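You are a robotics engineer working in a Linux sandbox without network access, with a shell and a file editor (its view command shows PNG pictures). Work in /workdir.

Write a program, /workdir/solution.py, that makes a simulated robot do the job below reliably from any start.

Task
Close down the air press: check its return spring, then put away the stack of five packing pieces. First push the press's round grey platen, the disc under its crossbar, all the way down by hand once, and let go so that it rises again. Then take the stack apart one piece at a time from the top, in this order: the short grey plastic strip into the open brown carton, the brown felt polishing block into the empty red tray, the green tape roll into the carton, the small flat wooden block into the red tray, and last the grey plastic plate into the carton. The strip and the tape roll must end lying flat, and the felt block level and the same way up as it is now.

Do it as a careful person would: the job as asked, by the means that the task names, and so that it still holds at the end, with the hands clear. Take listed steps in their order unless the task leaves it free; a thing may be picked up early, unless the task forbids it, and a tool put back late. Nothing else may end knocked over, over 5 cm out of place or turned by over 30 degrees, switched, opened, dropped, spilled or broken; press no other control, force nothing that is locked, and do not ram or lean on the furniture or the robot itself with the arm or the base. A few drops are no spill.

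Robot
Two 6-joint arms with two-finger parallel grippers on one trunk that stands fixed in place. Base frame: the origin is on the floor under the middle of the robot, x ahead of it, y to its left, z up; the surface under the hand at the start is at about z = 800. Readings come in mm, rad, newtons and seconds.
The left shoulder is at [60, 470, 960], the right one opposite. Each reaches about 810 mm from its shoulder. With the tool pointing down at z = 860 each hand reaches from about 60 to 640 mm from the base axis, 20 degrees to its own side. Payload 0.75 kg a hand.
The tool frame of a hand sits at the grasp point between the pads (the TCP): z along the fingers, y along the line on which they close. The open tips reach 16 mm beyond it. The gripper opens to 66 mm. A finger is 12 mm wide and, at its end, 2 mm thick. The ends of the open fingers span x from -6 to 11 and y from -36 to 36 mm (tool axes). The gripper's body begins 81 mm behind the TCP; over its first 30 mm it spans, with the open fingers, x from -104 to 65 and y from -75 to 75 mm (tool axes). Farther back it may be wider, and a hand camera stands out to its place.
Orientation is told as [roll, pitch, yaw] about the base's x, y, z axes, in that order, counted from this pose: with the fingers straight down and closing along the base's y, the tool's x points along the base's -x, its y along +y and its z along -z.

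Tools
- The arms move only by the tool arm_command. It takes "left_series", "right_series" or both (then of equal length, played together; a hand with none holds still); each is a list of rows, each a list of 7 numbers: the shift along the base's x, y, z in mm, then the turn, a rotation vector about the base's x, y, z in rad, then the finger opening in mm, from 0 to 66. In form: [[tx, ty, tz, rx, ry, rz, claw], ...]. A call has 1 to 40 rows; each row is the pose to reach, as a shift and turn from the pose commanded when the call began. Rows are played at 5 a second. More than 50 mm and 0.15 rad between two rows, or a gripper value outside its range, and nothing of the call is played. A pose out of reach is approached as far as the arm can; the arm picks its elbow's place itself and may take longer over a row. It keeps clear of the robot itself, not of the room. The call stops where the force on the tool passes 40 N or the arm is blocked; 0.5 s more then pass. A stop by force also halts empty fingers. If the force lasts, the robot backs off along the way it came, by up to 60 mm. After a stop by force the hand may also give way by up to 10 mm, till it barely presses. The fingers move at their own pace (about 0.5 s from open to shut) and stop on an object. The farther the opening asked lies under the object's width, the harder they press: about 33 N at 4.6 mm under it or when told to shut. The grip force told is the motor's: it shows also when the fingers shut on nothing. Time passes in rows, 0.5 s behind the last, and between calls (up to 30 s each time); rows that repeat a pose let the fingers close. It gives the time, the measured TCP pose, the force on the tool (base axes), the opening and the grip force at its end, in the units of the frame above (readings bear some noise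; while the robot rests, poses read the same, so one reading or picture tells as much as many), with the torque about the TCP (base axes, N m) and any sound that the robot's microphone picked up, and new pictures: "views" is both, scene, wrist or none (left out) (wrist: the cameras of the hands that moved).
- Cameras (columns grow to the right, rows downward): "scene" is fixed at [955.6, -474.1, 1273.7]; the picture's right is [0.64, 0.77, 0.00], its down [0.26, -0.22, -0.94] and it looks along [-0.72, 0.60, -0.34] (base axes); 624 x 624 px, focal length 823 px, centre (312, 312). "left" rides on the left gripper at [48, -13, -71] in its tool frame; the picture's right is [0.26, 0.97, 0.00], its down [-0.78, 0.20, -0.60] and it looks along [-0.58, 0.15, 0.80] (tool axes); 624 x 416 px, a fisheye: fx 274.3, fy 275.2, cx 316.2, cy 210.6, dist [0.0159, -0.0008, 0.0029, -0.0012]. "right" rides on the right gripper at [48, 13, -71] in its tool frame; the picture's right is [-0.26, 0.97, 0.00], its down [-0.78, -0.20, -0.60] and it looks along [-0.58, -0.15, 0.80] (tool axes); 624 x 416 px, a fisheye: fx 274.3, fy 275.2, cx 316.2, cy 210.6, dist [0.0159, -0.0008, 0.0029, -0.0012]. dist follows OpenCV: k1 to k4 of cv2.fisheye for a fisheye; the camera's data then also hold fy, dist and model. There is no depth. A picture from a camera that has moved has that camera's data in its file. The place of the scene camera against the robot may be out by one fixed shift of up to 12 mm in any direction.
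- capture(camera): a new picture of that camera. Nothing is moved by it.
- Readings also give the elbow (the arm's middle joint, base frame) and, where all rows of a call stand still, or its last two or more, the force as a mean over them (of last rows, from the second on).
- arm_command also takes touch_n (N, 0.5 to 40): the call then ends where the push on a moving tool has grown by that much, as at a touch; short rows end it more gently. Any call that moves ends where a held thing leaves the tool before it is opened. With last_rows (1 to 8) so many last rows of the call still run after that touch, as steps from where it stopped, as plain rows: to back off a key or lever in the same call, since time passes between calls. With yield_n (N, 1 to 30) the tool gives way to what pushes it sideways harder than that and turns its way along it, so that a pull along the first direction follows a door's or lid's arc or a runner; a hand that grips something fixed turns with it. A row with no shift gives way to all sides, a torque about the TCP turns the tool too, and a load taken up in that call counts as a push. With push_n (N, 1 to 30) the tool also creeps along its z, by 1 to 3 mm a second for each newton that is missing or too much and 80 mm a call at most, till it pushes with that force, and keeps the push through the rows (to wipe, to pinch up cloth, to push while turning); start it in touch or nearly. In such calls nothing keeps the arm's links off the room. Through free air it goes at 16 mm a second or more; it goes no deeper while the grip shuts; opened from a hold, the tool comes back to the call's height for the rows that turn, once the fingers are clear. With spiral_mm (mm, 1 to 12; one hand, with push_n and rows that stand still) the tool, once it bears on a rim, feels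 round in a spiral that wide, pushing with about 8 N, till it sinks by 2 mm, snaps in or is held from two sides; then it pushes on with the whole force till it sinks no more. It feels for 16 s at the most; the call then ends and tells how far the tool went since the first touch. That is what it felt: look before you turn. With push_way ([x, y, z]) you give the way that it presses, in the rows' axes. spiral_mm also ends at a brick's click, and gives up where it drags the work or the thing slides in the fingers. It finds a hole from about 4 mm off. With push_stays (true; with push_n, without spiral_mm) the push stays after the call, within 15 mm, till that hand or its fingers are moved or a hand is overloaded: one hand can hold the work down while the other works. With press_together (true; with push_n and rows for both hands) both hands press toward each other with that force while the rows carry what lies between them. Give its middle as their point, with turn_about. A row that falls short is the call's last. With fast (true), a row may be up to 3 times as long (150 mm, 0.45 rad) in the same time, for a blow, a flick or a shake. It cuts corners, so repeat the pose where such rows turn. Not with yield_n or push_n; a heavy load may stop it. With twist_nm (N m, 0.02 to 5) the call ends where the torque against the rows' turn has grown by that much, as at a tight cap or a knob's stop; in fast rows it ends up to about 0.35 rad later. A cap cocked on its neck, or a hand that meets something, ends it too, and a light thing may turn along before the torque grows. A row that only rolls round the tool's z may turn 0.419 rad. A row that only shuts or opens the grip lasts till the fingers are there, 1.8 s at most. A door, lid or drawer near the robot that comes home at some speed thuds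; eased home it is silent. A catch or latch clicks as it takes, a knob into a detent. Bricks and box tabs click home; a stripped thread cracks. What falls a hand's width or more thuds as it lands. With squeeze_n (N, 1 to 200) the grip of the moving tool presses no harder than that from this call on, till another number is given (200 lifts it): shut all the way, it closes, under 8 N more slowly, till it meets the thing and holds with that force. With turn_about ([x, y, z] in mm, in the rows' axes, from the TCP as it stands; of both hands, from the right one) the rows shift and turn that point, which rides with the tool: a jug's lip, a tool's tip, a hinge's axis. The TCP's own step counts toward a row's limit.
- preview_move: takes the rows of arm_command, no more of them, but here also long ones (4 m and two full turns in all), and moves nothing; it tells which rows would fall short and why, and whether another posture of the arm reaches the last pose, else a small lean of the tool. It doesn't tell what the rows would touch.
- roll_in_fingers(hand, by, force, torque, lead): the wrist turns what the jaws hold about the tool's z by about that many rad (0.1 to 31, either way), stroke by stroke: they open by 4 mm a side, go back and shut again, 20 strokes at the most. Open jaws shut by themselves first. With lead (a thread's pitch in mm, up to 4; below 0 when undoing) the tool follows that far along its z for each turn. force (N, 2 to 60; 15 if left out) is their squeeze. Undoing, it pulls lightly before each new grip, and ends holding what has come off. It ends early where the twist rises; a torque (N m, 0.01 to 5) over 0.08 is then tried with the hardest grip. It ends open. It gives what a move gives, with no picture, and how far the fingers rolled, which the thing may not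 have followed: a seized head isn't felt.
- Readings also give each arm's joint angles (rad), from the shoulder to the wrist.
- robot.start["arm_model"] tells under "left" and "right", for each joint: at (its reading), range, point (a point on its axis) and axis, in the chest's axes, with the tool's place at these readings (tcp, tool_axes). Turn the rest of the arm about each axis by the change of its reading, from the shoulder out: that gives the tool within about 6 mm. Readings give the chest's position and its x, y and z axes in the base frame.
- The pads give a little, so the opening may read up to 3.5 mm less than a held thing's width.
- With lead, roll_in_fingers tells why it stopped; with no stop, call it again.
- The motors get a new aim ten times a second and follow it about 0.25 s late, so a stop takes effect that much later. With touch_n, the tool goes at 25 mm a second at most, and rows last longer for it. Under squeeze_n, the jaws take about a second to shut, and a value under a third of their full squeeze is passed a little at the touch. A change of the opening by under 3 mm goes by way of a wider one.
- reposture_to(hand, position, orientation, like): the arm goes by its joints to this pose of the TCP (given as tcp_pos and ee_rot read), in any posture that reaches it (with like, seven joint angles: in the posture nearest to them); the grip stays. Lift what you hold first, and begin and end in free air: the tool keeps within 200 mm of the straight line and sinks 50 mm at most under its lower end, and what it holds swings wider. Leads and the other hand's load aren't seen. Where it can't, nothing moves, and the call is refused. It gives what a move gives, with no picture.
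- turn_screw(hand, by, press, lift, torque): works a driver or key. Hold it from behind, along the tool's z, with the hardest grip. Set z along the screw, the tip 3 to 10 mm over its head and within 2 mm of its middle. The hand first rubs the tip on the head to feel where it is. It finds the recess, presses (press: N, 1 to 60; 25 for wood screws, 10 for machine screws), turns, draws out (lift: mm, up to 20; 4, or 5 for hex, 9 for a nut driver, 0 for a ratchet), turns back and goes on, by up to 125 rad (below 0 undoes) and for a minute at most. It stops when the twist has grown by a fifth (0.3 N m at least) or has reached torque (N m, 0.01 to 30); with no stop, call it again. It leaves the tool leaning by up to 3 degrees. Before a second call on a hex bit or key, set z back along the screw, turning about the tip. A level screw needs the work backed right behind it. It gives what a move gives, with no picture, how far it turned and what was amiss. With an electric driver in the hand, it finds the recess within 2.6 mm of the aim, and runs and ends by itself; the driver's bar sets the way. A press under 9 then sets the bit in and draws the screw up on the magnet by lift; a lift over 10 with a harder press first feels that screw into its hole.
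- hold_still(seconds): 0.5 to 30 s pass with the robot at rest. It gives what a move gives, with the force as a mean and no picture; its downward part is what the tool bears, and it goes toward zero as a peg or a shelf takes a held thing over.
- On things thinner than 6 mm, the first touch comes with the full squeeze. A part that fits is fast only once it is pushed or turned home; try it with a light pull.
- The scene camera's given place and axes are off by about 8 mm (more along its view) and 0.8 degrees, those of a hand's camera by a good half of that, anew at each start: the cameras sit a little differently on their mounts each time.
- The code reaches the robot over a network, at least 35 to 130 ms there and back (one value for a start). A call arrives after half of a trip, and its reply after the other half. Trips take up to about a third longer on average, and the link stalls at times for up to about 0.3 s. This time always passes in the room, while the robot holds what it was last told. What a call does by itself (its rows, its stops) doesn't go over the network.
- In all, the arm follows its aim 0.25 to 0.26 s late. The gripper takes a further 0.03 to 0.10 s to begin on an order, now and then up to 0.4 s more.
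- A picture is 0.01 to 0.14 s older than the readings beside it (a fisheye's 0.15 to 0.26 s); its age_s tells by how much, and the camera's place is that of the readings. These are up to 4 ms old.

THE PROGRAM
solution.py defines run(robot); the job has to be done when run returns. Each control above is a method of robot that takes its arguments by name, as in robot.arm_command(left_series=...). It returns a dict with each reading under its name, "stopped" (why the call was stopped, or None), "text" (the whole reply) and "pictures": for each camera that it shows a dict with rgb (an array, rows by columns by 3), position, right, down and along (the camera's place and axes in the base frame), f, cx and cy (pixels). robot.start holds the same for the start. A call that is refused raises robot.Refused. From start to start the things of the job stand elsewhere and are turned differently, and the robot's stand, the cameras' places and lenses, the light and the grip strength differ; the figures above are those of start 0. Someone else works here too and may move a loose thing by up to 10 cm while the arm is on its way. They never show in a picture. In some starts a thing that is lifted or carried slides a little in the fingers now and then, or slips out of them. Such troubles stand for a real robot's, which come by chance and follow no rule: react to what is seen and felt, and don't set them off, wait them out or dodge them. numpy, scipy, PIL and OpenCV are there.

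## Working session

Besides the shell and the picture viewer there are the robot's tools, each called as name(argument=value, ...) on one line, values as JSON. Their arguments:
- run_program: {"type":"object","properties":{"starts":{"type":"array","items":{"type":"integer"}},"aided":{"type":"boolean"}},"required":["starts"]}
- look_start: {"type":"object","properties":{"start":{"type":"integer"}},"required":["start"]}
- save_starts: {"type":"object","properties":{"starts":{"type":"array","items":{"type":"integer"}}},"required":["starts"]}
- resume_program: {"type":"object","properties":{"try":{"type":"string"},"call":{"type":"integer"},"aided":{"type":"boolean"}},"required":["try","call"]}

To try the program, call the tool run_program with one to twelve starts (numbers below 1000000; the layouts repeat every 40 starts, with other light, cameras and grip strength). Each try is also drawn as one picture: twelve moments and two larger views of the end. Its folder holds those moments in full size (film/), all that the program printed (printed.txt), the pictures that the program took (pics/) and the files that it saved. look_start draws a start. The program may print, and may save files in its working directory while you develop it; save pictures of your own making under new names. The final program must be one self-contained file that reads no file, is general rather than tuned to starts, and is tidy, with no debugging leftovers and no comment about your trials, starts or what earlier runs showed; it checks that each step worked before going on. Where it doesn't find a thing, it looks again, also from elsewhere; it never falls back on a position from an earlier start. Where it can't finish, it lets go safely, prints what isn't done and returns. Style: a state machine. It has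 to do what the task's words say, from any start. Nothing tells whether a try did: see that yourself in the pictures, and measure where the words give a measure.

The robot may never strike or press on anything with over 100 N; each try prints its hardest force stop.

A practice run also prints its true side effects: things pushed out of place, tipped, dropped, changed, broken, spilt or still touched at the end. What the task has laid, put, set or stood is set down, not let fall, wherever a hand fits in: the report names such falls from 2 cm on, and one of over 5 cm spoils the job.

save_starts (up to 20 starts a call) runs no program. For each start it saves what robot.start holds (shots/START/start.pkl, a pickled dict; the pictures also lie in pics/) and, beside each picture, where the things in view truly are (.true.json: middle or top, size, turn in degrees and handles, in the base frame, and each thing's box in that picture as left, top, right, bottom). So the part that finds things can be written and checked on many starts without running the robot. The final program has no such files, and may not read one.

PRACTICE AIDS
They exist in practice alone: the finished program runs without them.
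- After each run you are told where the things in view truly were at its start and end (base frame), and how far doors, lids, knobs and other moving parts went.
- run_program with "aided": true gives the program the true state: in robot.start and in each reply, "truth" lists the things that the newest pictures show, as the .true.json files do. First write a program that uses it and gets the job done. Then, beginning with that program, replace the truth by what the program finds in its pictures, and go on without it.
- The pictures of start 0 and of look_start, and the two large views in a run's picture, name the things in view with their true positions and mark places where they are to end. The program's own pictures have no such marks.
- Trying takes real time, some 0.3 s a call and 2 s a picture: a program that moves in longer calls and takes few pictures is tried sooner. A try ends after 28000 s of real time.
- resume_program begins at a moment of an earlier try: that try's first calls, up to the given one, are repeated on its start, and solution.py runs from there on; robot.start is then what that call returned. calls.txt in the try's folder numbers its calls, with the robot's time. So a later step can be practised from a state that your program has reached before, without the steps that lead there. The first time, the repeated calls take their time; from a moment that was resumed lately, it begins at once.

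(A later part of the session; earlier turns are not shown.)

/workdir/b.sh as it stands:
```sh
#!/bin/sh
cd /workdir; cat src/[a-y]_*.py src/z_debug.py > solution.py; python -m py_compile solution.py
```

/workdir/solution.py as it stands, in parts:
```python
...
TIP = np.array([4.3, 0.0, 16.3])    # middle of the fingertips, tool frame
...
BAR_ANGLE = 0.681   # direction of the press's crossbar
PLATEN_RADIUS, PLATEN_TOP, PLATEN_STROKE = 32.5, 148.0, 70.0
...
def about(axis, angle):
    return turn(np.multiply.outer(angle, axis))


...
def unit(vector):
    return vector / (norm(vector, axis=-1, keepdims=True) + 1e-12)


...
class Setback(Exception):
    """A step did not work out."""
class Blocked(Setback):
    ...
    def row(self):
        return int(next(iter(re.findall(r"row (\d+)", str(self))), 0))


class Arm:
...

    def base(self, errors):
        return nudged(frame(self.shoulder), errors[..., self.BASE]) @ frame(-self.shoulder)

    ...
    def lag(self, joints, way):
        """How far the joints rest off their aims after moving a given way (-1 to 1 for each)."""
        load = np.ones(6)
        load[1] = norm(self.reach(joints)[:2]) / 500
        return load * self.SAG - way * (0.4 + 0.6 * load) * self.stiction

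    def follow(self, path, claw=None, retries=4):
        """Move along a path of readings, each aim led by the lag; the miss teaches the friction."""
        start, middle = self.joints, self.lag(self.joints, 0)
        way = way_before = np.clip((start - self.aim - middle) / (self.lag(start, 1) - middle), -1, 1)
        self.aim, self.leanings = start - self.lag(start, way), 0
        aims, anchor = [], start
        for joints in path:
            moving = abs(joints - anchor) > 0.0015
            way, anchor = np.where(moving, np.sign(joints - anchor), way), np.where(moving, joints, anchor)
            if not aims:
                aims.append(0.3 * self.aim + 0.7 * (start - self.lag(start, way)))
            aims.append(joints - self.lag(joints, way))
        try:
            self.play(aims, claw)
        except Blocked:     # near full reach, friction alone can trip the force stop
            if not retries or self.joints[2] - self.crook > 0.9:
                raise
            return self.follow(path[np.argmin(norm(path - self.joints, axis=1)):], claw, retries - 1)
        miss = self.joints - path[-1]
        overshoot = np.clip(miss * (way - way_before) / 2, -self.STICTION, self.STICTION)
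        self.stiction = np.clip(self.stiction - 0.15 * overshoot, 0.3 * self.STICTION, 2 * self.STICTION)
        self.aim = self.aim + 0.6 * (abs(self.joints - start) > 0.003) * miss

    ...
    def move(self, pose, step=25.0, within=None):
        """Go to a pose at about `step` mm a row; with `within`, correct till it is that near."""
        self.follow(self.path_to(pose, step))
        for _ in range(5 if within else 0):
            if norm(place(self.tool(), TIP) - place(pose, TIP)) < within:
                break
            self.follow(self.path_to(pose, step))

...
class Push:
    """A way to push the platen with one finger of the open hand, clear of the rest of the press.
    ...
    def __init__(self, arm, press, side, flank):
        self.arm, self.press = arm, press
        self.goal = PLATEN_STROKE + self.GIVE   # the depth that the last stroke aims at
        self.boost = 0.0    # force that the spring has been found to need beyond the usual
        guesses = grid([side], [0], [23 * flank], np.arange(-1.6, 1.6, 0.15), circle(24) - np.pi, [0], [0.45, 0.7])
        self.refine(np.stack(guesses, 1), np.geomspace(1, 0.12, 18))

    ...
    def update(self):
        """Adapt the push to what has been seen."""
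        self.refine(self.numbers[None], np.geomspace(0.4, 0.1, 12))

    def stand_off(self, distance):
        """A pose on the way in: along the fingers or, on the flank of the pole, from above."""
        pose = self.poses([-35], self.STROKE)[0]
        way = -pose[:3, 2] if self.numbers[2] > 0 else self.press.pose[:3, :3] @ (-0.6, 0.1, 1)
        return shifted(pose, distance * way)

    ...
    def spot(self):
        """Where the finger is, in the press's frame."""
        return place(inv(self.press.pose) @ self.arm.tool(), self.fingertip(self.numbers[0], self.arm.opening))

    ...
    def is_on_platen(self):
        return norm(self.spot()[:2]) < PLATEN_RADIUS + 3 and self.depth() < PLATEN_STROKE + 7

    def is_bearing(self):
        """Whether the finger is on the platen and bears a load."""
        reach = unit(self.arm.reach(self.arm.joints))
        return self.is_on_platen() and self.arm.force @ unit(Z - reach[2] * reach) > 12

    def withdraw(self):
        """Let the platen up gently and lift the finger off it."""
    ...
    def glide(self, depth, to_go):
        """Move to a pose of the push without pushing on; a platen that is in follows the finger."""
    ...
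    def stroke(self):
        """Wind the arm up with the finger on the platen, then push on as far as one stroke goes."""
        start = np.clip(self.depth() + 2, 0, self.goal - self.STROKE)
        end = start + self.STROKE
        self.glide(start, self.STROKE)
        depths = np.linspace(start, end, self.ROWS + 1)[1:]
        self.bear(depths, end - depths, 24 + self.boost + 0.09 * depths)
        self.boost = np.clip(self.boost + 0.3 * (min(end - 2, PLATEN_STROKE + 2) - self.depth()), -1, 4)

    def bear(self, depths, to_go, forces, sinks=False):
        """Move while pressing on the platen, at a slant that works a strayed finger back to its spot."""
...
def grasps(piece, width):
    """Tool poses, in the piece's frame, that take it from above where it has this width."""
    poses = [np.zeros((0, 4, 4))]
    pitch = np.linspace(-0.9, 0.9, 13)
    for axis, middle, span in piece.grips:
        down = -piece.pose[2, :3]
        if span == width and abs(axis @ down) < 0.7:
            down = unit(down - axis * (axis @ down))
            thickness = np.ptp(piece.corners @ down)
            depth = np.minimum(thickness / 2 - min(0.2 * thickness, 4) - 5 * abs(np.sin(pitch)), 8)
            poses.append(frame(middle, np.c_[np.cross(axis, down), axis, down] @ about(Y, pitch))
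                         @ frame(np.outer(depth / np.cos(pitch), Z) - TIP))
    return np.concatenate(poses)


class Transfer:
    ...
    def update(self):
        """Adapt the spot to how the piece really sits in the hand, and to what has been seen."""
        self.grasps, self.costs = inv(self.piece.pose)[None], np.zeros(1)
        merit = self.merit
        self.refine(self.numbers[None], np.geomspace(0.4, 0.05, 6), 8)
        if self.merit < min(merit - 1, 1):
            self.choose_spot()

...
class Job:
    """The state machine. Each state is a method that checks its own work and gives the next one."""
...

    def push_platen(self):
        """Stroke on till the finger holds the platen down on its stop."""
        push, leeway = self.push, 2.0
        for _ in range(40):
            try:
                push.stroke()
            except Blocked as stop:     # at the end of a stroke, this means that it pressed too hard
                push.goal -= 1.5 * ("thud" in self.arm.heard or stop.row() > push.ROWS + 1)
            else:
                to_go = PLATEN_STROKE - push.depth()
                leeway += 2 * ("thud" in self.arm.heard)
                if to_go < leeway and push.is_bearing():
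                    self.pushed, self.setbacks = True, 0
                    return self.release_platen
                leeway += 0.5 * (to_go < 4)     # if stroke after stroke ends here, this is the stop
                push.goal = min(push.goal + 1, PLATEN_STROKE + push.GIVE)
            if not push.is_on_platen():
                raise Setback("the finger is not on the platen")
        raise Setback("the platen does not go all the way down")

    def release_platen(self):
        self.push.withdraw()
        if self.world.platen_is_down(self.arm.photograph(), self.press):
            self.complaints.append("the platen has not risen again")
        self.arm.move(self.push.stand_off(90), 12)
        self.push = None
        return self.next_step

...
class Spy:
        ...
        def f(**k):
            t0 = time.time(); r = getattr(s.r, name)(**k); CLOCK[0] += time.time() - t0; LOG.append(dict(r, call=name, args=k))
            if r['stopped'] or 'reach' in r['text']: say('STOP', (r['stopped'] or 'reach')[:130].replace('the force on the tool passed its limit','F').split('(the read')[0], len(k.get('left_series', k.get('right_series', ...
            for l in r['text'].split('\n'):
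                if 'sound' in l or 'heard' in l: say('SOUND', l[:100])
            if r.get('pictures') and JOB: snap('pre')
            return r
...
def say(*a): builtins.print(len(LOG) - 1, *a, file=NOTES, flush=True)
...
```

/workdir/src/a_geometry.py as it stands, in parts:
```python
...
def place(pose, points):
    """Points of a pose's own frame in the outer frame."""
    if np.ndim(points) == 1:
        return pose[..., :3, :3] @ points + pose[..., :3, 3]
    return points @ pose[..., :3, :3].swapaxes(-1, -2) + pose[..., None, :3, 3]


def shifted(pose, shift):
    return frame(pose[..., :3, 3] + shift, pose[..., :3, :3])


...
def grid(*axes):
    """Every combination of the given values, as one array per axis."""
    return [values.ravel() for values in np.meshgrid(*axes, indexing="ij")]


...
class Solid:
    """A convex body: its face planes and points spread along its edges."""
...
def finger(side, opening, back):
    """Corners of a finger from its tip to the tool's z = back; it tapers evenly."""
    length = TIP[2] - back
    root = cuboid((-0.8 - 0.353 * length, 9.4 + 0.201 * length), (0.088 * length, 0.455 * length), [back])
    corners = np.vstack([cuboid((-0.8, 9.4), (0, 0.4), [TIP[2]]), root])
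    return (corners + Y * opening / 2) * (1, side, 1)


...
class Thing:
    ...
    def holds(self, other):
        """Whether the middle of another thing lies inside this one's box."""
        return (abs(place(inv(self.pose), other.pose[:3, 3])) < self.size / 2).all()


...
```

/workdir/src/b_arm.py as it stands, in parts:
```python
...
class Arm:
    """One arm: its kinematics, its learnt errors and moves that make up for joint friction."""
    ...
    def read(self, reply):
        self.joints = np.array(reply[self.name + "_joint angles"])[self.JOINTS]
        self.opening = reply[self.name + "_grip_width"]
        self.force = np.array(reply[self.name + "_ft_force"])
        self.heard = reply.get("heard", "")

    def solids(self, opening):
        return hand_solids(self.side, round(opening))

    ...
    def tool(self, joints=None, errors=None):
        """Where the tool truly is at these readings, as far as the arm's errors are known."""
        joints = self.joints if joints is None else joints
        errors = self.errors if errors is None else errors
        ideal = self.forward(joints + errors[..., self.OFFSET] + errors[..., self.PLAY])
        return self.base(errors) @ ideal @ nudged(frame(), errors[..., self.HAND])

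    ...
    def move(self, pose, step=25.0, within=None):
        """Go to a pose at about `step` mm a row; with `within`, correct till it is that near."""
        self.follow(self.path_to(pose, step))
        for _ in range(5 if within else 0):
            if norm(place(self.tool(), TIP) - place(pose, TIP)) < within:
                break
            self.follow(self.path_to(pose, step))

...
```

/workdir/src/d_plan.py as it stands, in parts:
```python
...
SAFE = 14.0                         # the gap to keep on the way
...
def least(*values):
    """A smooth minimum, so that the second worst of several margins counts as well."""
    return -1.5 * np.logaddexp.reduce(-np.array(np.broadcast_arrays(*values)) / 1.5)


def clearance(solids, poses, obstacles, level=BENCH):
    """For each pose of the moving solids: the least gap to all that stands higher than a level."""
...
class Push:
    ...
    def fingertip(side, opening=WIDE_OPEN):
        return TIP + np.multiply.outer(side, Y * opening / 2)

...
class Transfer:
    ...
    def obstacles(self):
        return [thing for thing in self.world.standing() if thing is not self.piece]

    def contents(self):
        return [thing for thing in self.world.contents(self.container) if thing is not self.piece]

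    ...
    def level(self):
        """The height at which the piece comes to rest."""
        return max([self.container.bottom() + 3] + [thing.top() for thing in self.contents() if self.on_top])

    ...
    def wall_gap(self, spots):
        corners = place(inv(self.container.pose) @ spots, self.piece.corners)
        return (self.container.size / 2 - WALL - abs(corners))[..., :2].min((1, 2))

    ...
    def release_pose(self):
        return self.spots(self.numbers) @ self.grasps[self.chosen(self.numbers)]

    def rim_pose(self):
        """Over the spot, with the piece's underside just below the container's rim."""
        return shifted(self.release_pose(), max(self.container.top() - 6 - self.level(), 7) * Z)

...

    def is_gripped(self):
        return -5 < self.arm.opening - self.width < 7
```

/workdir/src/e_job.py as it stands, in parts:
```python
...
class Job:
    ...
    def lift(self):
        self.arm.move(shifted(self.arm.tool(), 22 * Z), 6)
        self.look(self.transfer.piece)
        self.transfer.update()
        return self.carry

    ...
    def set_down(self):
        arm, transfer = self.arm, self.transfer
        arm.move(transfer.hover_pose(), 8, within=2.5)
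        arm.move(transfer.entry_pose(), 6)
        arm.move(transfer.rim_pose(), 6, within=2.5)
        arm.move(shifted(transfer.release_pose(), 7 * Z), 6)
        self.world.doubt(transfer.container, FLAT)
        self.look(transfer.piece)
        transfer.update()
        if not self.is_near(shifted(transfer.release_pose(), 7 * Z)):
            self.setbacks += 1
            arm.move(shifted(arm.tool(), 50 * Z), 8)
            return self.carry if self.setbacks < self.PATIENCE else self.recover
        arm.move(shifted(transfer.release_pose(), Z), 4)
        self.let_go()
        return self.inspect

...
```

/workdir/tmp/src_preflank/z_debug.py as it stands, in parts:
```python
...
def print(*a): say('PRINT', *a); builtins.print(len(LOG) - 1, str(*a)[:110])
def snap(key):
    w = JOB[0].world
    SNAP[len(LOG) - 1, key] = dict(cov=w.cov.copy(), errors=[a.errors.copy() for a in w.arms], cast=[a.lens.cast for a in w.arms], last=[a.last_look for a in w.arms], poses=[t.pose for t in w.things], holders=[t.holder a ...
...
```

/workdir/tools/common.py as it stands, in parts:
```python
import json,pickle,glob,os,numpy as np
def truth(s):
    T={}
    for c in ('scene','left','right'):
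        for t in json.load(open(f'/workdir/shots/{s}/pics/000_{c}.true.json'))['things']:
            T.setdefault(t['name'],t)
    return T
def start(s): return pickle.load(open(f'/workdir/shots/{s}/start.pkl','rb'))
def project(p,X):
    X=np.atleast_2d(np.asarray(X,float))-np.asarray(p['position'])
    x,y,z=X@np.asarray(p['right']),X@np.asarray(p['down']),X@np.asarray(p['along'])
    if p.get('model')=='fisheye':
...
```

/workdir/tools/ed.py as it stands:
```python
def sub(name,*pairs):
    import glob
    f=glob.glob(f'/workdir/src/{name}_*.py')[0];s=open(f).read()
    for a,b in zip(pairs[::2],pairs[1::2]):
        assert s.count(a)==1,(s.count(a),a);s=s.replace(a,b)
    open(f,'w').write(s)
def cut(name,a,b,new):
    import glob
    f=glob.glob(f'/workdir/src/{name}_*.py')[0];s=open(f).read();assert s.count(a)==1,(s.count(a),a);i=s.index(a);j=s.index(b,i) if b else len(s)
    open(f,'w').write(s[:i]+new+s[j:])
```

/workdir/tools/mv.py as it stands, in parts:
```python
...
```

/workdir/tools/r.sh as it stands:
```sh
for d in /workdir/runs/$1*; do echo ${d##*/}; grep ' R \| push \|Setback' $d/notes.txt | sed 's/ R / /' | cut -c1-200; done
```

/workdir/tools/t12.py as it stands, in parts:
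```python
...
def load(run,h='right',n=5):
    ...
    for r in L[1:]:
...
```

```bash
cd /workdir && cp -r src /workdir/tmp/src_064 && cat > tmp/e.py <<'E'
from ed import *
cut('d','    def rim_pose(self):','    def is_gripped(self):','''    def low_pose(self):
        """Over the spot and below the container's rim, but if possible still above what it holds."""
        top = max([self.level()] + [thing.top() for thing in self.contents()])
        return shifted(self.release_pose(), max(min(top + 9, self.container.top() - 6) - self.level(), 7) * Z)

    def entry_pose(self):
        """As far beside the low pose as gives the most room for passing the rim."""
        shifts = np.stack(grid(*[np.linspace(-10, 10, 9)] * 2, [0]), 1)
        poses = shifted(self.low_pose(), shifts)
        spots = poses @ self.piece.pose
        gaps = least(clearance(self.arm.solids(self.width), poses, self.obstacles()), self.wall_gap(spots),
                     clearance(self.piece.body, spots, self.contents()), SAFE)
        return poses[np.argmax(gaps - 0.2 * norm(shifts, axis=1))]

    def hover_pose(self):
        entry = self.entry_pose()
        underside = place(entry @ self.piece.pose, self.piece.corners)[:, 2].min()
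        return shifted(entry, (self.container.top() + SAFE + 3 - underside) * Z)

''')
sub('e','transfer.rim_pose()','transfer.low_pose()',
 'self.arm.move(shifted(self.arm.tool(), 22 * Z), 6)','self.arm.move(shifted(self.arm.tool(), 22 * Z), 6, within=6)')
E
PYTHONPATH=tools python tmp/e.py; python tools/mv.py 064_start259 60 110 | cut -c1-170 | head -70
```

```text
60 /7  [ 463.4 -180.9  879.7] t26 spare144 hand-2  F [-13.  -7.   0.] w17 
61 /6  [ 463.7 -180.5  897.4] t26 spare138 hand4  F [ -1.  -0. -10.] w17 
62 /2 pic [ 463.6 -180.6  898.4] t26 spare138 hand18 piece [ 463.7 -182.7  900.8] gap 18 F [ -1.  -0. -10.] w17 
63 /23  [515.7 -13.5 866.4] t25 spare35 hand29 piece [514.  -14.8 868.8] gap 15 F [4. 4. 6.] w17 
64 /2 pic [517.6 -13.4 864.8] t25 spare35 hand27 piece [515.8 -14.8 867.4] gap 14 F [4. 4. 6.] w17 
65 /5  [513.8 -15.2 860.2] t25 spare37 hand29 piece [512.  -16.4 862.9] gap 11 F [23. 25. -3.] w17 
66 /3  [513.3 -14.3 866. ] t25 spare38 hand30 piece [511.4 -15.6 868.7] gap 15 F [22. 26. -2.] w17 
67 /6  [514.  -14.5 848.5] t26 spare42 hand26 piece [512.1 -15.8 851.2] gap 10 F [3. 4. 6.] w17 
68 /4  [515.3 -18.7 842.7] t25 spare44 hand21 piece [513.4 -20.  845.4] gap 8 F [-1. -0.  4.] w17 
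69 /7  [516.3 -19.3 817. ] t25 spare47 hand12 piece [514.4 -20.6 819.6] gap 9 F [5. 5. 5.] w17 
70 /2 pic [516.2 -20.  815.9] t25 spare47 hand11 piece [514.7 -21.6 817.8] gap 7 F [3. 4. 5.] w17 
71 /4  [515.1 -19.  810.1] t25 spare46 hand5 piece [513.6 -20.5 812. ] gap 2 F [-15. -15.   3.] w17 
72 /6  [515.5 -16.9 810.1] t25 spare45 hand5 piece [513.9 -18.4 812. ] gap 1 F [-16. -17.   2.] w27 
73 /10  [517.6 -16.2 874.9] t25 spare35 hand27 piece [516.1 -17.7 876.8] gap 23 F [-1. -1. -9.] w27 
74 /2 pic [516.9 -16.7 875. ] t25 spare35 hand27  F [-0. -0. -9.] w27 
75 /18  [ 462.7 -183.5  899.6] t1 spare86 hand25  F [19. 14. -1.] w56 
76 /2 pic [ 462.  -184.6  900. ] t1 spare86 hand25  F [16. 13. -2.] w56 
77 /4  [ 461.1 -184.7  878.1] t0 spare93 hand7  F [4. 2. 6.] w56 
78 /2 pic [ 461.  -185.2  877.9] t1 spare93 hand7  F [2. 2. 6.] w56 
79 /7  [ 462.4 -183.6  850.1] t0 spare98 hand7  F [4. 2. 6.] w56 
80 /7  [ 461.7 -183.4  846.5] t0 spare101 hand-1  F [2. 1. 3.] w39 
81 /6  [ 460.9 -183.5  869.3] t0 spare97 hand-1  F [-0. -2. -9.] w39 
82 /2 pic [ 460.6 -183.1  869.6] t0 spare96 hand27 piece [ 460.5 -183.   882.3] gap 23 F [ 1.  0. -9.] w39 
83 /27  [ 361.5 -336.4  855.8] t3 spare196 hand30 piece [ 361.3 -335.9  868.5] gap 21 F [2. 1. 7.] w39 
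84 /2 pic [ 363.9 -338.8  856. ] t3 spare196 hand30 piece [ 363.5 -338.4  869. ] gap 21 F [2. 2. 6.] w39 
85 /4  [ 359.8 -334.2  852.4] t2 spare186 hand29 piece [ 359.3 -334.1  865.4] gap 17 F [15.  7. -4.] w39 
86 /6  [ 358.7 -334.2  829.2] t2 spare162 hand22 piece [ 358.2 -334.1  842.2] gap 11 F [3. 1. 7.] w39 
87 /3  [ 358.3 -339.4  831.1] t2 spare161 hand21 piece [ 357.7 -339.3  844.1] gap 10 F [14.  7. -6.] w39 
88 /6  [ 357.8 -340.3  812.6] t2 spare141 hand10 piece [ 357.2 -340.3  825.6] gap 7 F [3. 3. 6.] w39 
89 /2 pic [ 357.2 -340.   811.6] t2 spare141 hand9 piece [ 356.8 -340.1  824.6] gap 6 F [2. 1. 6.] w39 
90 /4  [ 363.  -337.8  809.4] t3 spare140 hand7 piece [ 362.4 -337.8  822.4] gap 3 F [-13.  -8.   6.] w39 
91 /6  [ 364.  -337.3  810.1] t3 spare139 hand7 piece [ 363.4 -337.2  823.1] gap 4 F [5. 2. 0.] w49 
92 /10  [ 363.8 -337.7  873.7] t3 spare207 hand30 piece [ 363.2 -337.6  886.7] gap 30 F [  0.  -0. -10.] w49 
93 /2 pic [ 363.8 -337.4  874.2] t3 spare207 hand30  F [ -0.   0. -10.] w49 
94 /15  [ 443.1 -207.7  867.7] t34 spare67 hand19  F [-6. -3.  4.] w28 
95 /2 pic [ 443.4 -207.4  868.5] t35 spare67 hand19  F [-5. -2.  4.] w28 
96 /4  [ 447.2 -205.4  852.7] t35 spare64 hand8  F [-20.  -9.   2.] w28 
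97 /2 pic [ 447.9 -205.1  852.8] t35 spare63 hand8  F [-17.  -8.   3.] w28 
98 /6  [ 447.2 -202.3  834.8] t35 spare69 hand-9  F [12.  4. 12.] w28 
99 /3  [ 448. -202.  834.] t35 spare69 hand-8  F [17.  6. 17.] w28 
100 /3  [ 448.2 -201.9  834.2] t34 spare70 hand-9  F [18.  8. 19.] w28 
101 /3  [ 447.9 -202.   834. ] t34 spare70 hand-8  F [-2.  0. 20.] w28 
102 /3  [ 448.5 -203.   833.7] t34 spare68 hand-8  F [-16.  -5.  20.] w28 
103 /3  [ 448.4 -203.3  833.7] t34 spare69 hand-8  F [-4.  1. 25.] w29 
104 /7  [ 448.3 -204.4  833.3] t34 spare69 hand-7  F [14.  6. 28.] w16 
105 /6  [ 444.1 -211.4  835. ] t34 spare69 hand-7  F [ 9.  5. -7.] w16 
106 /2 pic [ 444.9 -211.7  835. ] t34 spare69 hand8 piece [ 462.  -195.9  833.8] gap 0 F [ 9.  4. -6.] w15 
107 /40  [479.7  -7.9 885.1] t24 spare56 hand30 piece [475.1 -30.5 881.1] gap 16 F [-6. -9.  2.] w15 
108 /11  [483.8  30.4 858.5] t33 spare60 hand13 piece [492.5   8.7 858.2] gap 11 F [4. 4. 6.] w15 
109 /2 pic [483.7  31.6 858.1] t33 spare61 hand13 piece [492.4  10.1 857.8] gap 10 F [4. 3. 4.] w15 
110 /4  [486.1  32.9 870.6] t35 spare62 hand22 piece [495.4  11.5 870.2] gap 15 F [15. 21. -3.] w15 
```

```bash
cd /workdir && cat > tmp/e.py <<'E'
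from ed import *
sub('b','''    def base(self, errors):''','''    def is_bearing(self):
        """Whether something holds the hand up with more force than friction would feign."""
        reach = unit(self.reach(self.joints))
        return self.force @ unit(Z - reach[2] * reach) > 12

    def base(self, errors):''',
'''        start, middle = self.joints, self.lag(self.joints, 0)
''','''        start, middle, bore = self.joints, self.lag(self.joints, 0), self.is_bearing()
''',
'''        self.aim, self.leanings = start - self.lag(start, way), 0
''','''        self.aim, self.leanings = self.aim if bore else start - self.lag(start, way), 0
''',
'''        miss = self.joints - path[-1]
        overshoot = np.clip(miss * (way - way_before) / 2, -self.STICTION, self.STICTION)
''','''        miss = (self.joints - path[-1]) * (not self.is_bearing())
        overshoot = np.clip(miss * (way - way_before) / 2, -self.STICTION, self.STICTION) * (not bore)
''',
'''            if norm(place(self.tool(), TIP) - place(pose, TIP)) < within:
                break
''','''            miss = place(self.tool(), TIP) - place(pose, TIP)
            if norm(miss) < within or (self.is_bearing() and miss[2] > 0):
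                break
''')
sub('d','''    def is_bearing(self):
        """Whether the finger is on the platen and bears a load."""
        reach = unit(self.arm.reach(self.arm.joints))
        return self.is_on_platen() and self.arm.force @ unit(Z - reach[2] * reach) > 12

''','',
'''        end = start + self.STROKE
        self.glide(start, self.STROKE)
        depths = np.linspace(start, end, self.ROWS + 1)[1:]
        self.bear(depths, end - depths, 24 + self.boost + 0.09 * depths)
        self.boost = np.clip(self.boost + 0.3 * (min(end - 2, PLATEN_STROKE + 2) - self.depth()), -1, 4)
''','''        self.end = start + self.STROKE
        self.glide(start, self.STROKE)
        self.press_to(np.linspace(start, self.end, self.ROWS + 1)[1:])
        self.boost = np.clip(self.boost + 0.3 * (min(self.end - 2, PLATEN_STROKE + 2) - self.depth()), -1, 4)

    def press_home(self):
        """Carry the last stroke on a little."""
        self.press_to(self.end + np.array([2, 4.5]))

    def press_to(self, depths):
        self.bear(depths, self.end - depths, 24 + self.boost + 0.09 * depths)
''',
'''        self.boost = 0.0 ''','''        self.end = 0.0      # and that the present one aims at
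        self.boost = 0.0 ''',
'''            thickness = np.ptp(piece.corners @ down)
            depth = np.minimum(thickness / 2 - min(0.2 * thickness, 4) - 5 * abs(np.sin(pitch)), 8)
''','''            half, slant = np.ptp(piece.corners @ down) / 2, abs(np.sin(pitch))
            depth = np.minimum(half - min(0.4 * half, 4) - 5 * slant, 8)
            if abs(middle @ axis) > 1:      # a finger in the roll's hole has to clear its upper edge
                middle, depth = middle - half * down, depth + half - 5 * slant
''')
cut('e','    def push_platen(self):','    def release_platen(self):','''    def push_platen(self):
        """Stroke on till the finger has held the platen down on its stop."""
        push, arm, leeway = self.push, self.arm, 2.0
        for _ in range(40):
            try:
                for action in (push.stroke, push.press_home):
                    action()
                    to_go = PLATEN_STROKE - push.depth()
                    leeway += 2 * ("thud" in arm.heard)
                    self.pushed |= to_go < leeway and push.is_on_platen() and arm.is_bearing()
                    leeway += 0.5 * (to_go < 5)     # if push after push ends here, this is the stop
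                    if to_go > 9:
                        break
                push.goal = min(push.goal + 1, PLATEN_STROKE + push.GIVE)
            except Blocked as stop:     # at the end of a stroke, this means that it pressed too hard
                push.goal -= 1.5 * ("thud" in arm.heard or stop.row() > push.ROWS + 1)
            if self.pushed:
                self.setbacks = 0
                return self.release_platen
            if not push.is_on_platen():
                raise Setback("the finger is not on the platen")
        raise Setback("the platen does not go all the way down")

''')
E
PYTHONPATH=tools python tmp/e.py; cat > tmp/exp19.py <<'E'

real_push=Job.push_platen
def push_platen(job):
    a=job.arm;p=job.push;out=[]
    def do(f,*x,**k):
        try: f(*x,**k);return True
        except Setback as e: return False
    def true(): return ''.join('[%s]'%t['now'] for t in job.robot.r.capture(camera=a.name).get('truth',[]) if t['name']=='press platen')
    def short(ok):
        u=unit(a.reach(a.joints));t=unit(np.cross(Z,u));o=p.spot()@about(Z,BAR_ANGLE)
        if ok and p.depth()<60: return '%.0f'%p.depth()
        return '%.0f@%.0f F%.0f,%.0f'%(p.depth(),o[1],u@a.force,np.cross(u,t)@a.force)+'T'*('thud' in LOG[-1]['text'])+true() if ok else 'X%s/%d'%((LOG[-1]['stopped'] or '')[15:17].strip(),len(LOG[-1]['args'][a.name+'_series']))+'T'*('thud' in LOG[-1]['text'])+'@%.0f'%o[1]
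    def wrapd(f,tag):
        def g():
            try: f(p);out.append(tag+short(True))
            except Setback: out.append(tag+short(False));raise
        return g
    p.stroke=wrapd(Push.stroke,'');p.press_home=wrapd(Push.press_home,'+');n0=p.numbers.copy()
    for rep in range(REPS):
      for v in VARIANTS:
        p.numbers=n0.copy();vars(p).update(v);out.clear();p.boost=0;p.goal=70+p.GIVE;p.update();job.pushed=False
        for i in range(4):
            if do(a.move,p.poses([-9],p.STROKE)[0],8,within=2.5): break
        ok=do(real_push,job)
        n1=len(LOG);ok=ok and do(p.withdraw)
        say('R',*v.values(),'|'.join(out),'W%d'%sum(bool(l['stopped']) for l in LOG[n1:]),'' if ok else 'FAIL')
        if not ok:
            for i in range(3):
                if do(job.recover): break
            job.push=p;do(job.travel,p.stand_off(90));do(a.move,p.stand_off(8),10)
        if len(LOG)>240: return
Job.push_platen=push_platen
E
./b.sh; cat tmp/exp19.py >> solution.py; echo "REPS=4;VARIANTS=[dict(GIVE=7)]" >> solution.py; python -m py_compile solution.py
```

```text
(no output)
```

run_program(starts=[259,268,245,243], aided=true)

```text
start 259: the program ran to its end; ended at 260 s after 114 calls; force stops 21, the hardest at 44 N; side effects: none; picture: runs/065_start259/film.png
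truly, at the start (base frame, mm): press platen middle [751.0, -193.0, 946.0], slid to -0.0 (shut 0.0, open 70.0); short grey plastic strip middle [460.0, -180.0, 882.0], turned -90.0 degrees; coaster carton middle [496.0, -3.0, 822.0], turned -35.0 degrees; felt polishing block middle [460.0, -180.0, 858.0], turned -90.0 degrees; red parts tray middle [377.0, -316.0, 816.0], turned -168.0 degrees; insulating tape middle [460.0, -180.0, 832.0], turned -90.0 degrees; wooden packing piece middle [460.0, -180.0, 819.0], turned -90.0 degrees; grey plastic plate middle [460.0, -180.0, 807.0], turned -90.0 degrees; clamp pad middle [627.0, -284.0, 830.0], slid to -0.0 (shut 0.0, open 30.0)
truly, at the end (base frame, mm): press platen middle [751.0, -193.0, 946.0], slid to -0.0 (shut 0.0, open 70.0); short grey plastic strip middle [460.0, -180.0, 882.0], turned -90.0 degrees; coaster carton middle [496.0, -3.0, 822.0], turned -35.0 degrees; felt polishing block middle [460.0, -180.0, 858.0], turned -90.0 degrees; red parts tray middle [377.0, -316.0, 816.0], turned -168.0 degrees; insulating tape middle [460.0, -180.0, 832.0], turned -90.0 degrees; wooden packing piece middle [460.0, -180.0, 819.0], turned -90.0 degrees; grey plastic plate middle [460.0, -180.0, 807.0], turned -90.0 degrees; grooved pine coaster middle [769.0, -314.0, 864.0], turned -90.0 degrees; clamp pad middle [627.0, -284.0, 830.0], slid to -0.0 (shut 0.0, open 30.0); pine blank middle [672.0, 97.0, 834.0], turned -88.0 degrees; pine blank middle [671.0, 97.0, 822.0], turned -88.0 degrees; blue glue dauber middle [790.0, 95.0, 826.0], turned -80.0 degrees; thin grey plastic shim middle [998.0, -125.0, 857.0], turned -90.0 degrees; transfer pusher middle [781.0, -419.0, 873.0], slid to -0.0 (shut 0.0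, open 122.0); black vacuum lever middle [913.0, 115.0, 883.0], turned to -25.0 degrees (shut -25.0, open 25.0)
truly, parts that move: press platen slides from 0 (shut) to 70 (open) mm: -0 at the start, -0 to 70 on the way, -0 at the end; clamp pad slides from 0 (shut) to 30 (open) mm: -0 at the start, -0 to -0 on the way, -0 at the end; fittings drawer slides from 0 (shut) to 340 (open) mm: 0 at the start, 0 to 0 on the way, 0 at the end; tools drawer slides from 0 (shut) to 340 (open) mm: 0 at the start, 0 to 0 on the way, 0 at the end; transfer pusher slides from 0 (shut) to 122 (open) mm: -0 at the start, -0 to -0 on the way, -0 at the end; black vacuum lever turns from -25 (shut) to 25 (open) degrees: -25 at the start, -25 to -25 on the way, -25 at the end
109 Not done: the strip is not laid in the carton; the felt block is not laid in the red tray; the tape roll is no

start 268: the program ran to its end; ended at 240 s after 95 calls; force stops 11, the hardest at 42 N; side effects: none; picture: runs/065_start268/film.png
truly, at the start (base frame, mm): press platen middle [701.0, -93.0, 946.0], slid to -0.0 (shut 0.0, open 70.0); short grey plastic strip middle [410.0, -80.0, 882.0], turned -90.0 degrees; coaster carton middle [437.0, 65.0, 822.0], turned -52.0 degrees; felt polishing block middle [410.0, -80.0, 858.0], turned -90.0 degrees; red parts tray middle [373.0, -236.0, 816.0], turned -80.0 degrees; insulating tape middle [410.0, -80.0, 832.0], turned -90.0 degrees; wooden packing piece middle [410.0, -80.0, 819.0], turned -90.0 degrees; grey plastic plate middle [410.0, -80.0, 807.0], turned -90.0 degrees; clamp pad middle [577.0, -184.0, 830.0], slid to -0.0 (shut 0.0, open 30.0); fittings drawer middle [406.0, -7.0, 675.0], slid to 0.0 (shut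 0.0, open 340.0)
truly, at the end (base frame, mm): press platen middle [701.0, -93.0, 946.0], slid to -0.0 (shut 0.0, open 70.0); short grey plastic strip middle [410.0, -80.0, 882.0], turned -90.0 degrees; coaster carton middle [437.0, 65.0, 822.0], turned -52.0 degrees; felt polishing block middle [410.0, -80.0, 858.0], turned -90.0 degrees; red parts tray middle [373.0, -236.0, 816.0], turned -80.0 degrees; insulating tape middle [410.0, -80.0, 832.0], turned -90.0 degrees; wooden packing piece middle [410.0, -80.0, 819.0], turned -90.0 degrees; grey plastic plate middle [410.0, -80.0, 807.0], turned -90.0 degrees; grooved pine coaster middle [719.0, -214.0, 864.0], turned -90.0 degrees; clamp pad middle [577.0, -184.0, 830.0], slid to -0.0 (shut 0.0, open 30.0); transfer pusher middle [731.0, -319.0, 873.0], slid to -0.0 (shut 0.0, open 122.0); black suction head middle [703.0, -345.0, 885.0], turned -90.0 degrees; thin grey plastic shim middle [948.0, -25.0, 857.0], turned -90.0 degrees; cork scrap middle [677.0, -439.0, 879.0], turned -90.0 degrees; amber vacuum tube middle [876.0, -375.0, 827.0]; blue glue dauber middle [740.0, 195.0, 826.0], turned -80.0 degrees
truly, parts that move: press platen slides from 0 (shut) to 70 (open) mm: -0 at the start, -0 to 70 on the way, -0 at the end; clamp pad slides from 0 (shut) to 30 (open) mm: -0 at the start, -0 to -0 on the way, -0 at the end; fittings drawer slides from 0 (shut) to 340 (open) mm: 0 at the start, 0 to 0 on the way, 0 at the end; transfer pusher slides from 0 (shut) to 122 (open) mm: -0 at the start, -0 to -0 on the way, -0 at the end
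90 Not done: the strip is not laid in the carton; the felt block is not laid in the red tray; the tape roll is no

start 245: the program ran to its end; ended at 268 s after 115 calls; force stops 19, the hardest at 54 N; side effects: none; picture: runs/065_start245/film.png
truly, at the start (base frame, mm): press platen middle [651.0, -43.0, 946.0], slid to -0.0 (shut 0.0, open 70.0); short grey plastic strip middle [360.0, -30.0, 882.0], turned -90.0 degrees; coaster carton middle [414.0, 131.0, 822.0], turned 77.0 degrees; felt polishing block middle [360.0, -30.0, 858.0], turned -90.0 degrees; red parts tray middle [335.0, -177.0, 816.0], turned -179.0 degrees; insulating tape middle [360.0, -30.0, 832.0], turned -90.0 degrees; wooden packing piece middle [360.0, -30.0, 819.0], turned -90.0 degrees; grey plastic plate middle [360.0, -30.0, 807.0], turned -90.0 degrees; clamp pad middle [527.0, -134.0, 830.0], slid to -0.0 (shut 0.0, open 30.0); pine blank middle [572.0, 247.0, 834.0], turned -88.0 degrees; pine blank middle [571.0, 247.0, 822.0], turned -88.0 degrees
truly, at the end (base frame, mm): press platen middle [651.0, -43.0, 946.0], slid to -0.0 (shut 0.0, open 70.0); short grey plastic strip middle [360.0, -30.0, 882.0], turned -90.0 degrees; coaster carton middle [414.0, 131.0, 822.0], turned 77.0 degrees; felt polishing block middle [360.0, -30.0, 858.0], turned -90.0 degrees; red parts tray middle [335.0, -177.0, 816.0], turned -179.0 degrees; insulating tape middle [360.0, -30.0, 832.0], turned -90.0 degrees; wooden packing piece middle [360.0, -30.0, 819.0], turned -90.0 degrees; grey plastic plate middle [360.0, -30.0, 807.0], turned -90.0 degrees; grooved pine coaster middle [669.0, -164.0, 864.0], turned -90.0 degrees; clamp pad middle [527.0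, -134.0, 830.0], slid to -0.0 (shut 0.0, open 30.0); transfer pusher middle [681.0, -269.0, 873.0], slid to -0.0 (shut 0.0, open 122.0); black suction head middle [653.0, -295.0, 885.0], turned -90.0 degrees; pine blank middle [572.0, 247.0, 834.0], turned -88.0 degrees; pine blank middle [571.0, 247.0, 822.0], turned -88.0 degrees; blue glue dauber middle [690.0, 245.0, 826.0], turned -80.0 degrees; blue parts box middle [570.0, 305.0, 822.0], turned -90.0 degrees
truly, parts that move: press platen slides from 0 (shut) to 70 (open) mm: -0 at the start, -0 to 70 on the way, -0 at the end; clamp pad slides from 0 (shut) to 30 (open) mm: -0 at the start, -0 to -0 on the way, -0 at the end; fittings drawer slides from 0 (shut) to 340 (open) mm: 0 at the start, 0 to 0 on the way, 0 at the end; transfer pusher slides from 0 (shut) to 122 (open) mm: -0 at the start, -0 to -0 on the way, -0 at the end; mill door turns from 0 (shut) to 110 (open) degrees: 0 at the start, 0 to 0 on the way, 0 at the end; black vacuum lever turns from -25 (shut) to 25 (open) degrees: -25 at the start, -25 to -25 on the way, -25 at the end
106 Not done: the strip is not laid in the carton; the felt block is not laid in the red tray; the tape roll is no

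start 243: the program ran to its end; ended at 269 s after 120 calls; force stops 12, the hardest at 43 N; side effects: none; picture: runs/065_start243/film.png
truly, at the start (base frame, mm): press platen middle [701.0, -93.0, 946.0], slid to -0.0 (shut 0.0, open 70.0); short grey plastic strip middle [410.0, -80.0, 882.0], turned -90.0 degrees; coaster carton middle [466.0, 76.0, 822.0], turned -171.0 degrees; felt polishing block middle [410.0, -80.0, 858.0], turned -90.0 degrees; red parts tray middle [349.0, -269.0, 816.0], turned 163.0 degrees; insulating tape middle [410.0, -80.0, 832.0], turned -90.0 degrees; wooden packing piece middle [410.0, -80.0, 819.0], turned -90.0 degrees; grey plastic plate middle [410.0, -80.0, 807.0], turned -90.0 degrees; clamp pad middle [577.0, -184.0, 830.0], slid to -0.0 (shut 0.0, open 30.0)
truly, at the end (base frame, mm): press platen middle [701.0, -93.0, 946.0], slid to -0.0 (shut 0.0, open 70.0); short grey plastic strip middle [410.0, -80.0, 882.0], turned -90.0 degrees; coaster carton middle [466.0, 76.0, 822.0], turned -171.0 degrees; felt polishing block middle [410.0, -80.0, 858.0], turned -90.0 degrees; red parts tray middle [349.0, -269.0, 816.0], turned 163.0 degrees; insulating tape middle [410.0, -80.0, 832.0], turned -90.0 degrees; wooden packing piece middle [410.0, -80.0, 819.0], turned -90.0 degrees; grey plastic plate middle [410.0, -80.0, 807.0], turned -90.0 degrees; grooved pine coaster middle [719.0, -215.0, 864.0], turned -90.0 degrees; clamp pad middle [577.0, -184.0, 830.0], slid to -0.0 (shut 0.0, open 30.0); transfer pusher middle [731.0, -319.0, 873.0], slid to -0.0 (shut 0.0, open 122.0); thin grey plastic shim middle [947.0, -25.0, 857.0], turned -90.0 degrees; cork scrap middle [677.0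, -439.0, 879.0], turned -90.0 degrees; amber vacuum tube middle [876.0, -375.0, 827.0]; blue glue dauber middle [740.0, 195.0, 826.0], turned -80.0 degrees; pine blank middle [622.0, 197.0, 834.0], turned -88.0 degrees
truly, parts that move: press platen slides from 0 (shut) to 70 (open) mm: -0 at the start, -0 to 70 on the way, -0 at the end; clamp pad slides from 0 (shut) to 30 (open) mm: -0 at the start, -0 to -0 on the way, -0 at the end; fittings drawer slides from 0 (shut) to 340 (open) mm: 0 at the start, 0 to 0 on the way, 0 at the end; transfer pusher slides from 0 (shut) to 122 (open) mm: -0 at the start, -0 to -0 on the way, -0 at the end
115 Not done: the strip is not laid in the carton; the felt block is not laid in the red tray; the tape roll is no
```

```bash
cd /workdir; sh tools/r.sh 065
```

```text
065_start243
34 push right -0.3 [   1.   -11.8  -22.7   46.9 -140.4   -1.2   54.7]
43 7 23|X5/6@-33 W0 FAIL
78 7 28|X3/6@-24|X2/3@-24|X3/3@-25|X3/3@-25|X2/3@-25|X2/2@-25|X2/2@-24|X2/6@-24|X3/6@-24|24|48|69@-23 F-4,26T[70.0]|+70@-26 F-8,31[70.0] W0 
99 7 X3/3@-21|18|X3/7@-23|48|X3/6@-23|X5/6@-23|67@-25 F-3,32T[67.5]|+X3/3@-26 W0 
115 7 24|X6/6@-24|50|69@-23 F-6,27T[69.6]|+69@-25 F-5,29[70.0] W0 
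065_start245
28 push left 7.0 [   1.     4.1   23.8   24.  -143.6  -17.    64.1]
38 7 26|55|67@26 F-11,34T[70.0]|+X2/3@23 W0 
82 7 30|X4/6@25|X4/6@24|51|X6/6T@23|X6/6@23|X3/6@25|67@26 F-7,33[70.0]|+X3/3@23|X4/7@24|67@27 F-10,36[70.0]|+X2/3@24|X6/7@25|X6/7@24|66@26 F-4,37[70.0]|+X2/3@24|X7/7@25|X7/7@24|65@26 F-3,36[70.0]|+X2/
95 7 33|X4/6@25|51|66@25 F-7,33T[70.0]|+X3/4@23 W0 
106 7 30|58|67@25 F-3,31T[70.0]|+65@25 F-5,33[70.0] W0 
065_start259
28 push right 0.7 [ -1.   -2.9  27.4 -22.9   9.4  14.1  34.6]
44 7 28|X3/7@29|X6/6@29|51|70@29 F12,31T[70.0]|+X3/3@41 W1 
59 7 17|X3/7@28|53|71@30 F-1,29T[70.0]|+X2/3@30 W0 
86 7 21|X3/7@28|59|X4/6@31|X3/6@31|56|X4/6@29|X3/7@30|X3/3@29|64@28 F-20,29[65.2]|+X3/4@30|71@30 F-4,32T[70.0]|+X2/3@32 W0 
109 7 28|52|X6/6T@28|X4/7@28|X4/6@28|X4/6@28|X2/6@29|46|70@29 F-8,27T[70.0]|+X3/3@40 W1 
065_start268
29 push right -0.4 [   1.   -12.9  -23.3   45.7 -140.3   -3.3   48. ]
41 7 27|X3/6@-23|46|69@-24 F-5,31T[70.0]|+X3/3@-26 W0 
57 7 23|54|X3/6@-25|70@-24 F-11,30T[70.0]|+X3/3@-26 W0 
78 7 25|X3/6@-24|48|X4/6@-23|X3/6@-25|61@-23 F-1,29[61.2]|X4/7@-26|X4/4@-26|70@-22 F-6,29T[70.0]|+X2/3@-26 W0 
90 7 21|49|69@-24 F6,30T[70.0]|+X3/3@-27 W0 
```

```bash
cd /workdir && ls -t tmp/*.py | head -8; cat tools/mv.py | head -30; python tools/mv.py 065_start243 34 43 | cut -c1-150; grep -v look runs/065_start243/notes.txt | sed -n '/^34 /,/^43 /p' | cut -c1-150
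```

```text
tmp/exp19.py
tmp/e.py
tmp/f2.py
tmp/f1.py
tmp/p1.py
tmp/l3.py
tmp/l1.py
tmp/g8.py
exec(open('/workdir/tools/dev.py').read())
d=glob.glob('/workdir/runs/'+sys.argv[1]+'*')[0];LOG=pickle.load(open(d+'/log.pkl','rb'));SNAP=pickle.load(open(d+'/snap.pkl','rb'))
job=Job(types.SimpleNamespace(start=LOG[0]));w=job.world
for c in range(int(sys.argv[2]),int(sys.argv[3])+1):
    l=LOG[c];name='left' if 'left_series' in l['args'] else 'right';a=job.arms[name=='left']
    s=SNAP[max(k for k in SNAP if k[0]<=c and k[1]=='post')]
    for arm,e in zip(job.arms,s['errors']): arm.errors=e
    for t,p,h in zip(w.things,s['poses'],s['holders']): t.pose=p;t.holder=h and job.arms[h=='left']
    a.read(l);P=a.tool();h=job.held();x=''
    if h: x='piece %s gap %.0f'%((P@h.pose)[:3,3],clearance(h.body,(P@h.pose)[None],w.standing())[0])
    print(c,'/%d'%len(l['args'][name+'_series']),'pic'*bool(l.get('pictures')),place(P,TIP),'t%.0f'%np.degrees(np.arccos(-P[2,2])),'spare%.0f'%a.solve(P)[1],'hand%.0f'%clearance(a.solids(a.opening),P[None],w.standing())[0],x,'F',a.force.round(),'w%.0f'%a.opening,(l['stopped'] or '')[:60])
34 /3  [ 711.5 -119.8  992.7] t84 spare5 hand2  F [14. 11. -7.] w66 
35 /3  [ 711.5 -122.3  989. ] t83 spare5 hand2  F [29. 17. -5.] w66 
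36 /3  [ 711.5 -120.9  990.2] t83 spare6 hand2  F [-18.   3.   2.] w66 
37 /3  [ 712.1 -120.7  991.3] t83 spare9 hand2  F [-32.   1.   0.] w66 
38 /3  [ 711.6 -120.4  990. ] t83 spare9 hand2  F [-26.   3.  -0.] w66 
39 /3  [ 711.6 -121.1  991.8] t83 spare10 hand2  F [-10.   9.  -5.] w66 
40 /3  [ 711.8 -121.1  992.4] t84 spare9 hand2  F [-1. 12. -4.] w66 
41 /3  [ 711.6 -122.2  984.7] t83 spare1 hand3  F [ 1. 16. 13.] w64 
42 /6  [ 708.5 -116.2  957.7] t70 spare22 hand3  F [-23.   6.  25.] w62 
43 /6  [ 717.6 -126.8  960.2] t75 spare21 hand10  F [-3. -3.  2.] w64 stopped in row 5 (right hand): the force on the tool passed 
34 push right -0.3 [   1.   -11.8  -22.7   46.9 -140.4   -1.2   54.7]
41  d-2.8 at -13,-22 F6,13
42  d22.7 at -15,-25 F-17,27
43 STOP stopped in row 5 (right hand): F at 40 N  6
```

```bash
cd /workdir && cat tmp/f2.py; cat tools/dev.py
```

```text
exec(open('/workdir/tools/dev.py').read())
import re
F={s:Solid(finger(s,66,-56),step=1).points for s in (-1,1)}
for d in sorted(glob.glob('/workdir/runs/06[134]*')):
  LOG=pickle.load(open(d+'/log.pkl','rb'));SNAP=pickle.load(open(d+'/snap.pkl','rb'));N=open(d+'/notes.txt').read();o=[]
  P_=[(int(c),n,int(float(s))) for c,n,s in re.findall(r'(\d+) push (\w+) \S+ \[ *(\S+)',N)]
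  for c,l in enumerate(LOG):
    if 'thud' not in l['text'] or l['stopped']: continue
    c0,name,sd=max(p for p in P_ if p[0]<c);s=SNAP[max(k for k in SNAP if k[0]<=c0 and k[1]=='post')]
    a=Arm(types.SimpleNamespace(start=LOG[0]),name);a.errors=s['errors'][name=='left'];a.read(l);T=inv(s['poses'][-1])@a.tool()
    pts=place(T,F[sd]);z=(pts[:,2]+2*(norm(pts[:,:2],axis=1)-32.5).clip(0)).min();u=unit(a.reach(a.joints))
    o.append('%+d:%.0f/%.0f/F%.0f'%(sd,Push.TOUCH-place(T,Push.fingertip(sd))[2],148-z,a.force@unit(Z-u[2]*u)))
  print(d[-12:],name,' '.join(o))
import sys,glob,pickle,time,types; sys.path.insert(0,'/workdir/tools')
from common import truth,start
exec(compile(''.join(open(f).read() for f in sorted(glob.glob('/workdir/src/[a-y]_*.py'))),'sol','exec'))
np.set_printoptions(precision=1,suppress=True,linewidth=200)
NAMES={'strip':'short grey plastic strip','felt block':'felt polishing block','tape roll':'insulating tape','wooden block':'wooden packing piece','plate':'grey plastic plate','carton':'coaster carton','tray':'red parts tray','press':'press platen'}
def truepose(t):
    if 'yaw' not in t: return frame(t['centre'][:2]+[800])
    return frame(t['centre'][:2]+[np.mean(t['foot_top_z'])],about(Z,np.radians(t['yaw'])))
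def overlay(world,view,rgb,things=None,k=2,gamma=.8):
    im=cv2.resize((255*(rgb/255.)**gamma).astype('u1'),None,fx=k,fy=k,interpolation=cv2.INTER_CUBIC)
    for t in things or list(view.cover):
        if t.pose is None: continue
        for so in t.looks:
            for u in (view.outline(t,so,(world.to_camera(view,t.holder)@t.pose)[None])[2]+.5)*k-.5: cv2.circle(im,(int(u[0]*16),int(u[1]*16)),14,(0,255,255),-1,cv2.LINE_AA,4)
    return im
def sheet(tiles,cols,path='/workdir/tmp/a.png'):
    tiles=list(tiles)+[tiles[0]*0]*(-len(tiles)%cols)
    cv2.imwrite(path,np.vstack([np.hstack(tiles[i:i+cols]) for i in range(0,len(tiles),cols)])[...,::-1])
```

```bash
cd /workdir && cat > tmp/f3.py <<'E'
exec(open('/workdir/tools/dev.py').read())
import re
F={s:Solid(finger(s,66,-56),step=1).points for s in (-1,1)}
ALL=[]
for d in sorted(glob.glob('/workdir/runs/06[12356]*')):
  try: LOG=pickle.load(open(d+'/log.pkl','rb'));SNAP=pickle.load(open(d+'/snap.pkl','rb'));N=open(d+'/notes.txt').read();o=[]
  except Exception: continue
  P_=[(int(c),n,int(float(s))) for c,n,s in re.findall(r'(\d+) push (\w+) \S+ \[ *(\S+)',N)]
  for c,l in enumerate(LOG):
    if l['call']!='capture' or LOG[c-1]['stopped']: continue
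    tr=[t['now'] for t in l.get('truth',[]) if t['name']=='press platen']
    if not tr or tr[0]<50: continue
    l=LOG[c-1]
    c0,name,sd=max(p for p in P_ if p[0]<c);s=SNAP[max(k for k in SNAP if k[0]<=c0 and k[1]=='post')]
    a=Arm(types.SimpleNamespace(start=LOG[0]),name);a.errors=s['errors'][name=='left'];a.read(l);T=inv(s['poses'][-1])@a.tool()
    pts=place(T,F[sd]);z=(pts[:,2]+2*(norm(pts[:,:2],axis=1)-32.5).clip(0)).min();u=unit(a.reach(a.joints))
    o.append(np.array([Push.TOUCH-place(T,Push.fingertip(sd,a.opening))[2],Push.TOUCH-place(T,Push.fingertip(sd))[2],148-z])-tr[0])
  if o: print(d[-12:],name,sd,len(o),np.mean(o,0),np.std(o,0));ALL+=o
print(np.mean(ALL,0),np.std(ALL,0))
E
python tmp/f3.py
```

```text
nan nan
numpy/_core/fromnumeric.py:3860: RuntimeWarning: Mean of empty slice.
  return _methods._mean(a, axis=axis, dtype=dtype,
numpy/_core/_methods.py:144: RuntimeWarning: invalid value encountered in scalar divide
  ret = ret.dtype.type(ret / rcount)
numpy/_core/_methods.py:222: RuntimeWarning: Degrees of freedom <= 0 for slice
  ret = _var(a, axis=axis, dtype=dtype, out=out, ddof=ddof,
numpy/_core/_methods.py:180: RuntimeWarning: invalid value encountered in divide
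  arrmean = um.true_divide(arrmean, div, out=arrmean,
numpy/_core/_methods.py:214: RuntimeWarning: invalid value encountered in scalar divide
  ret = ret.dtype.type(ret / rcount)
```

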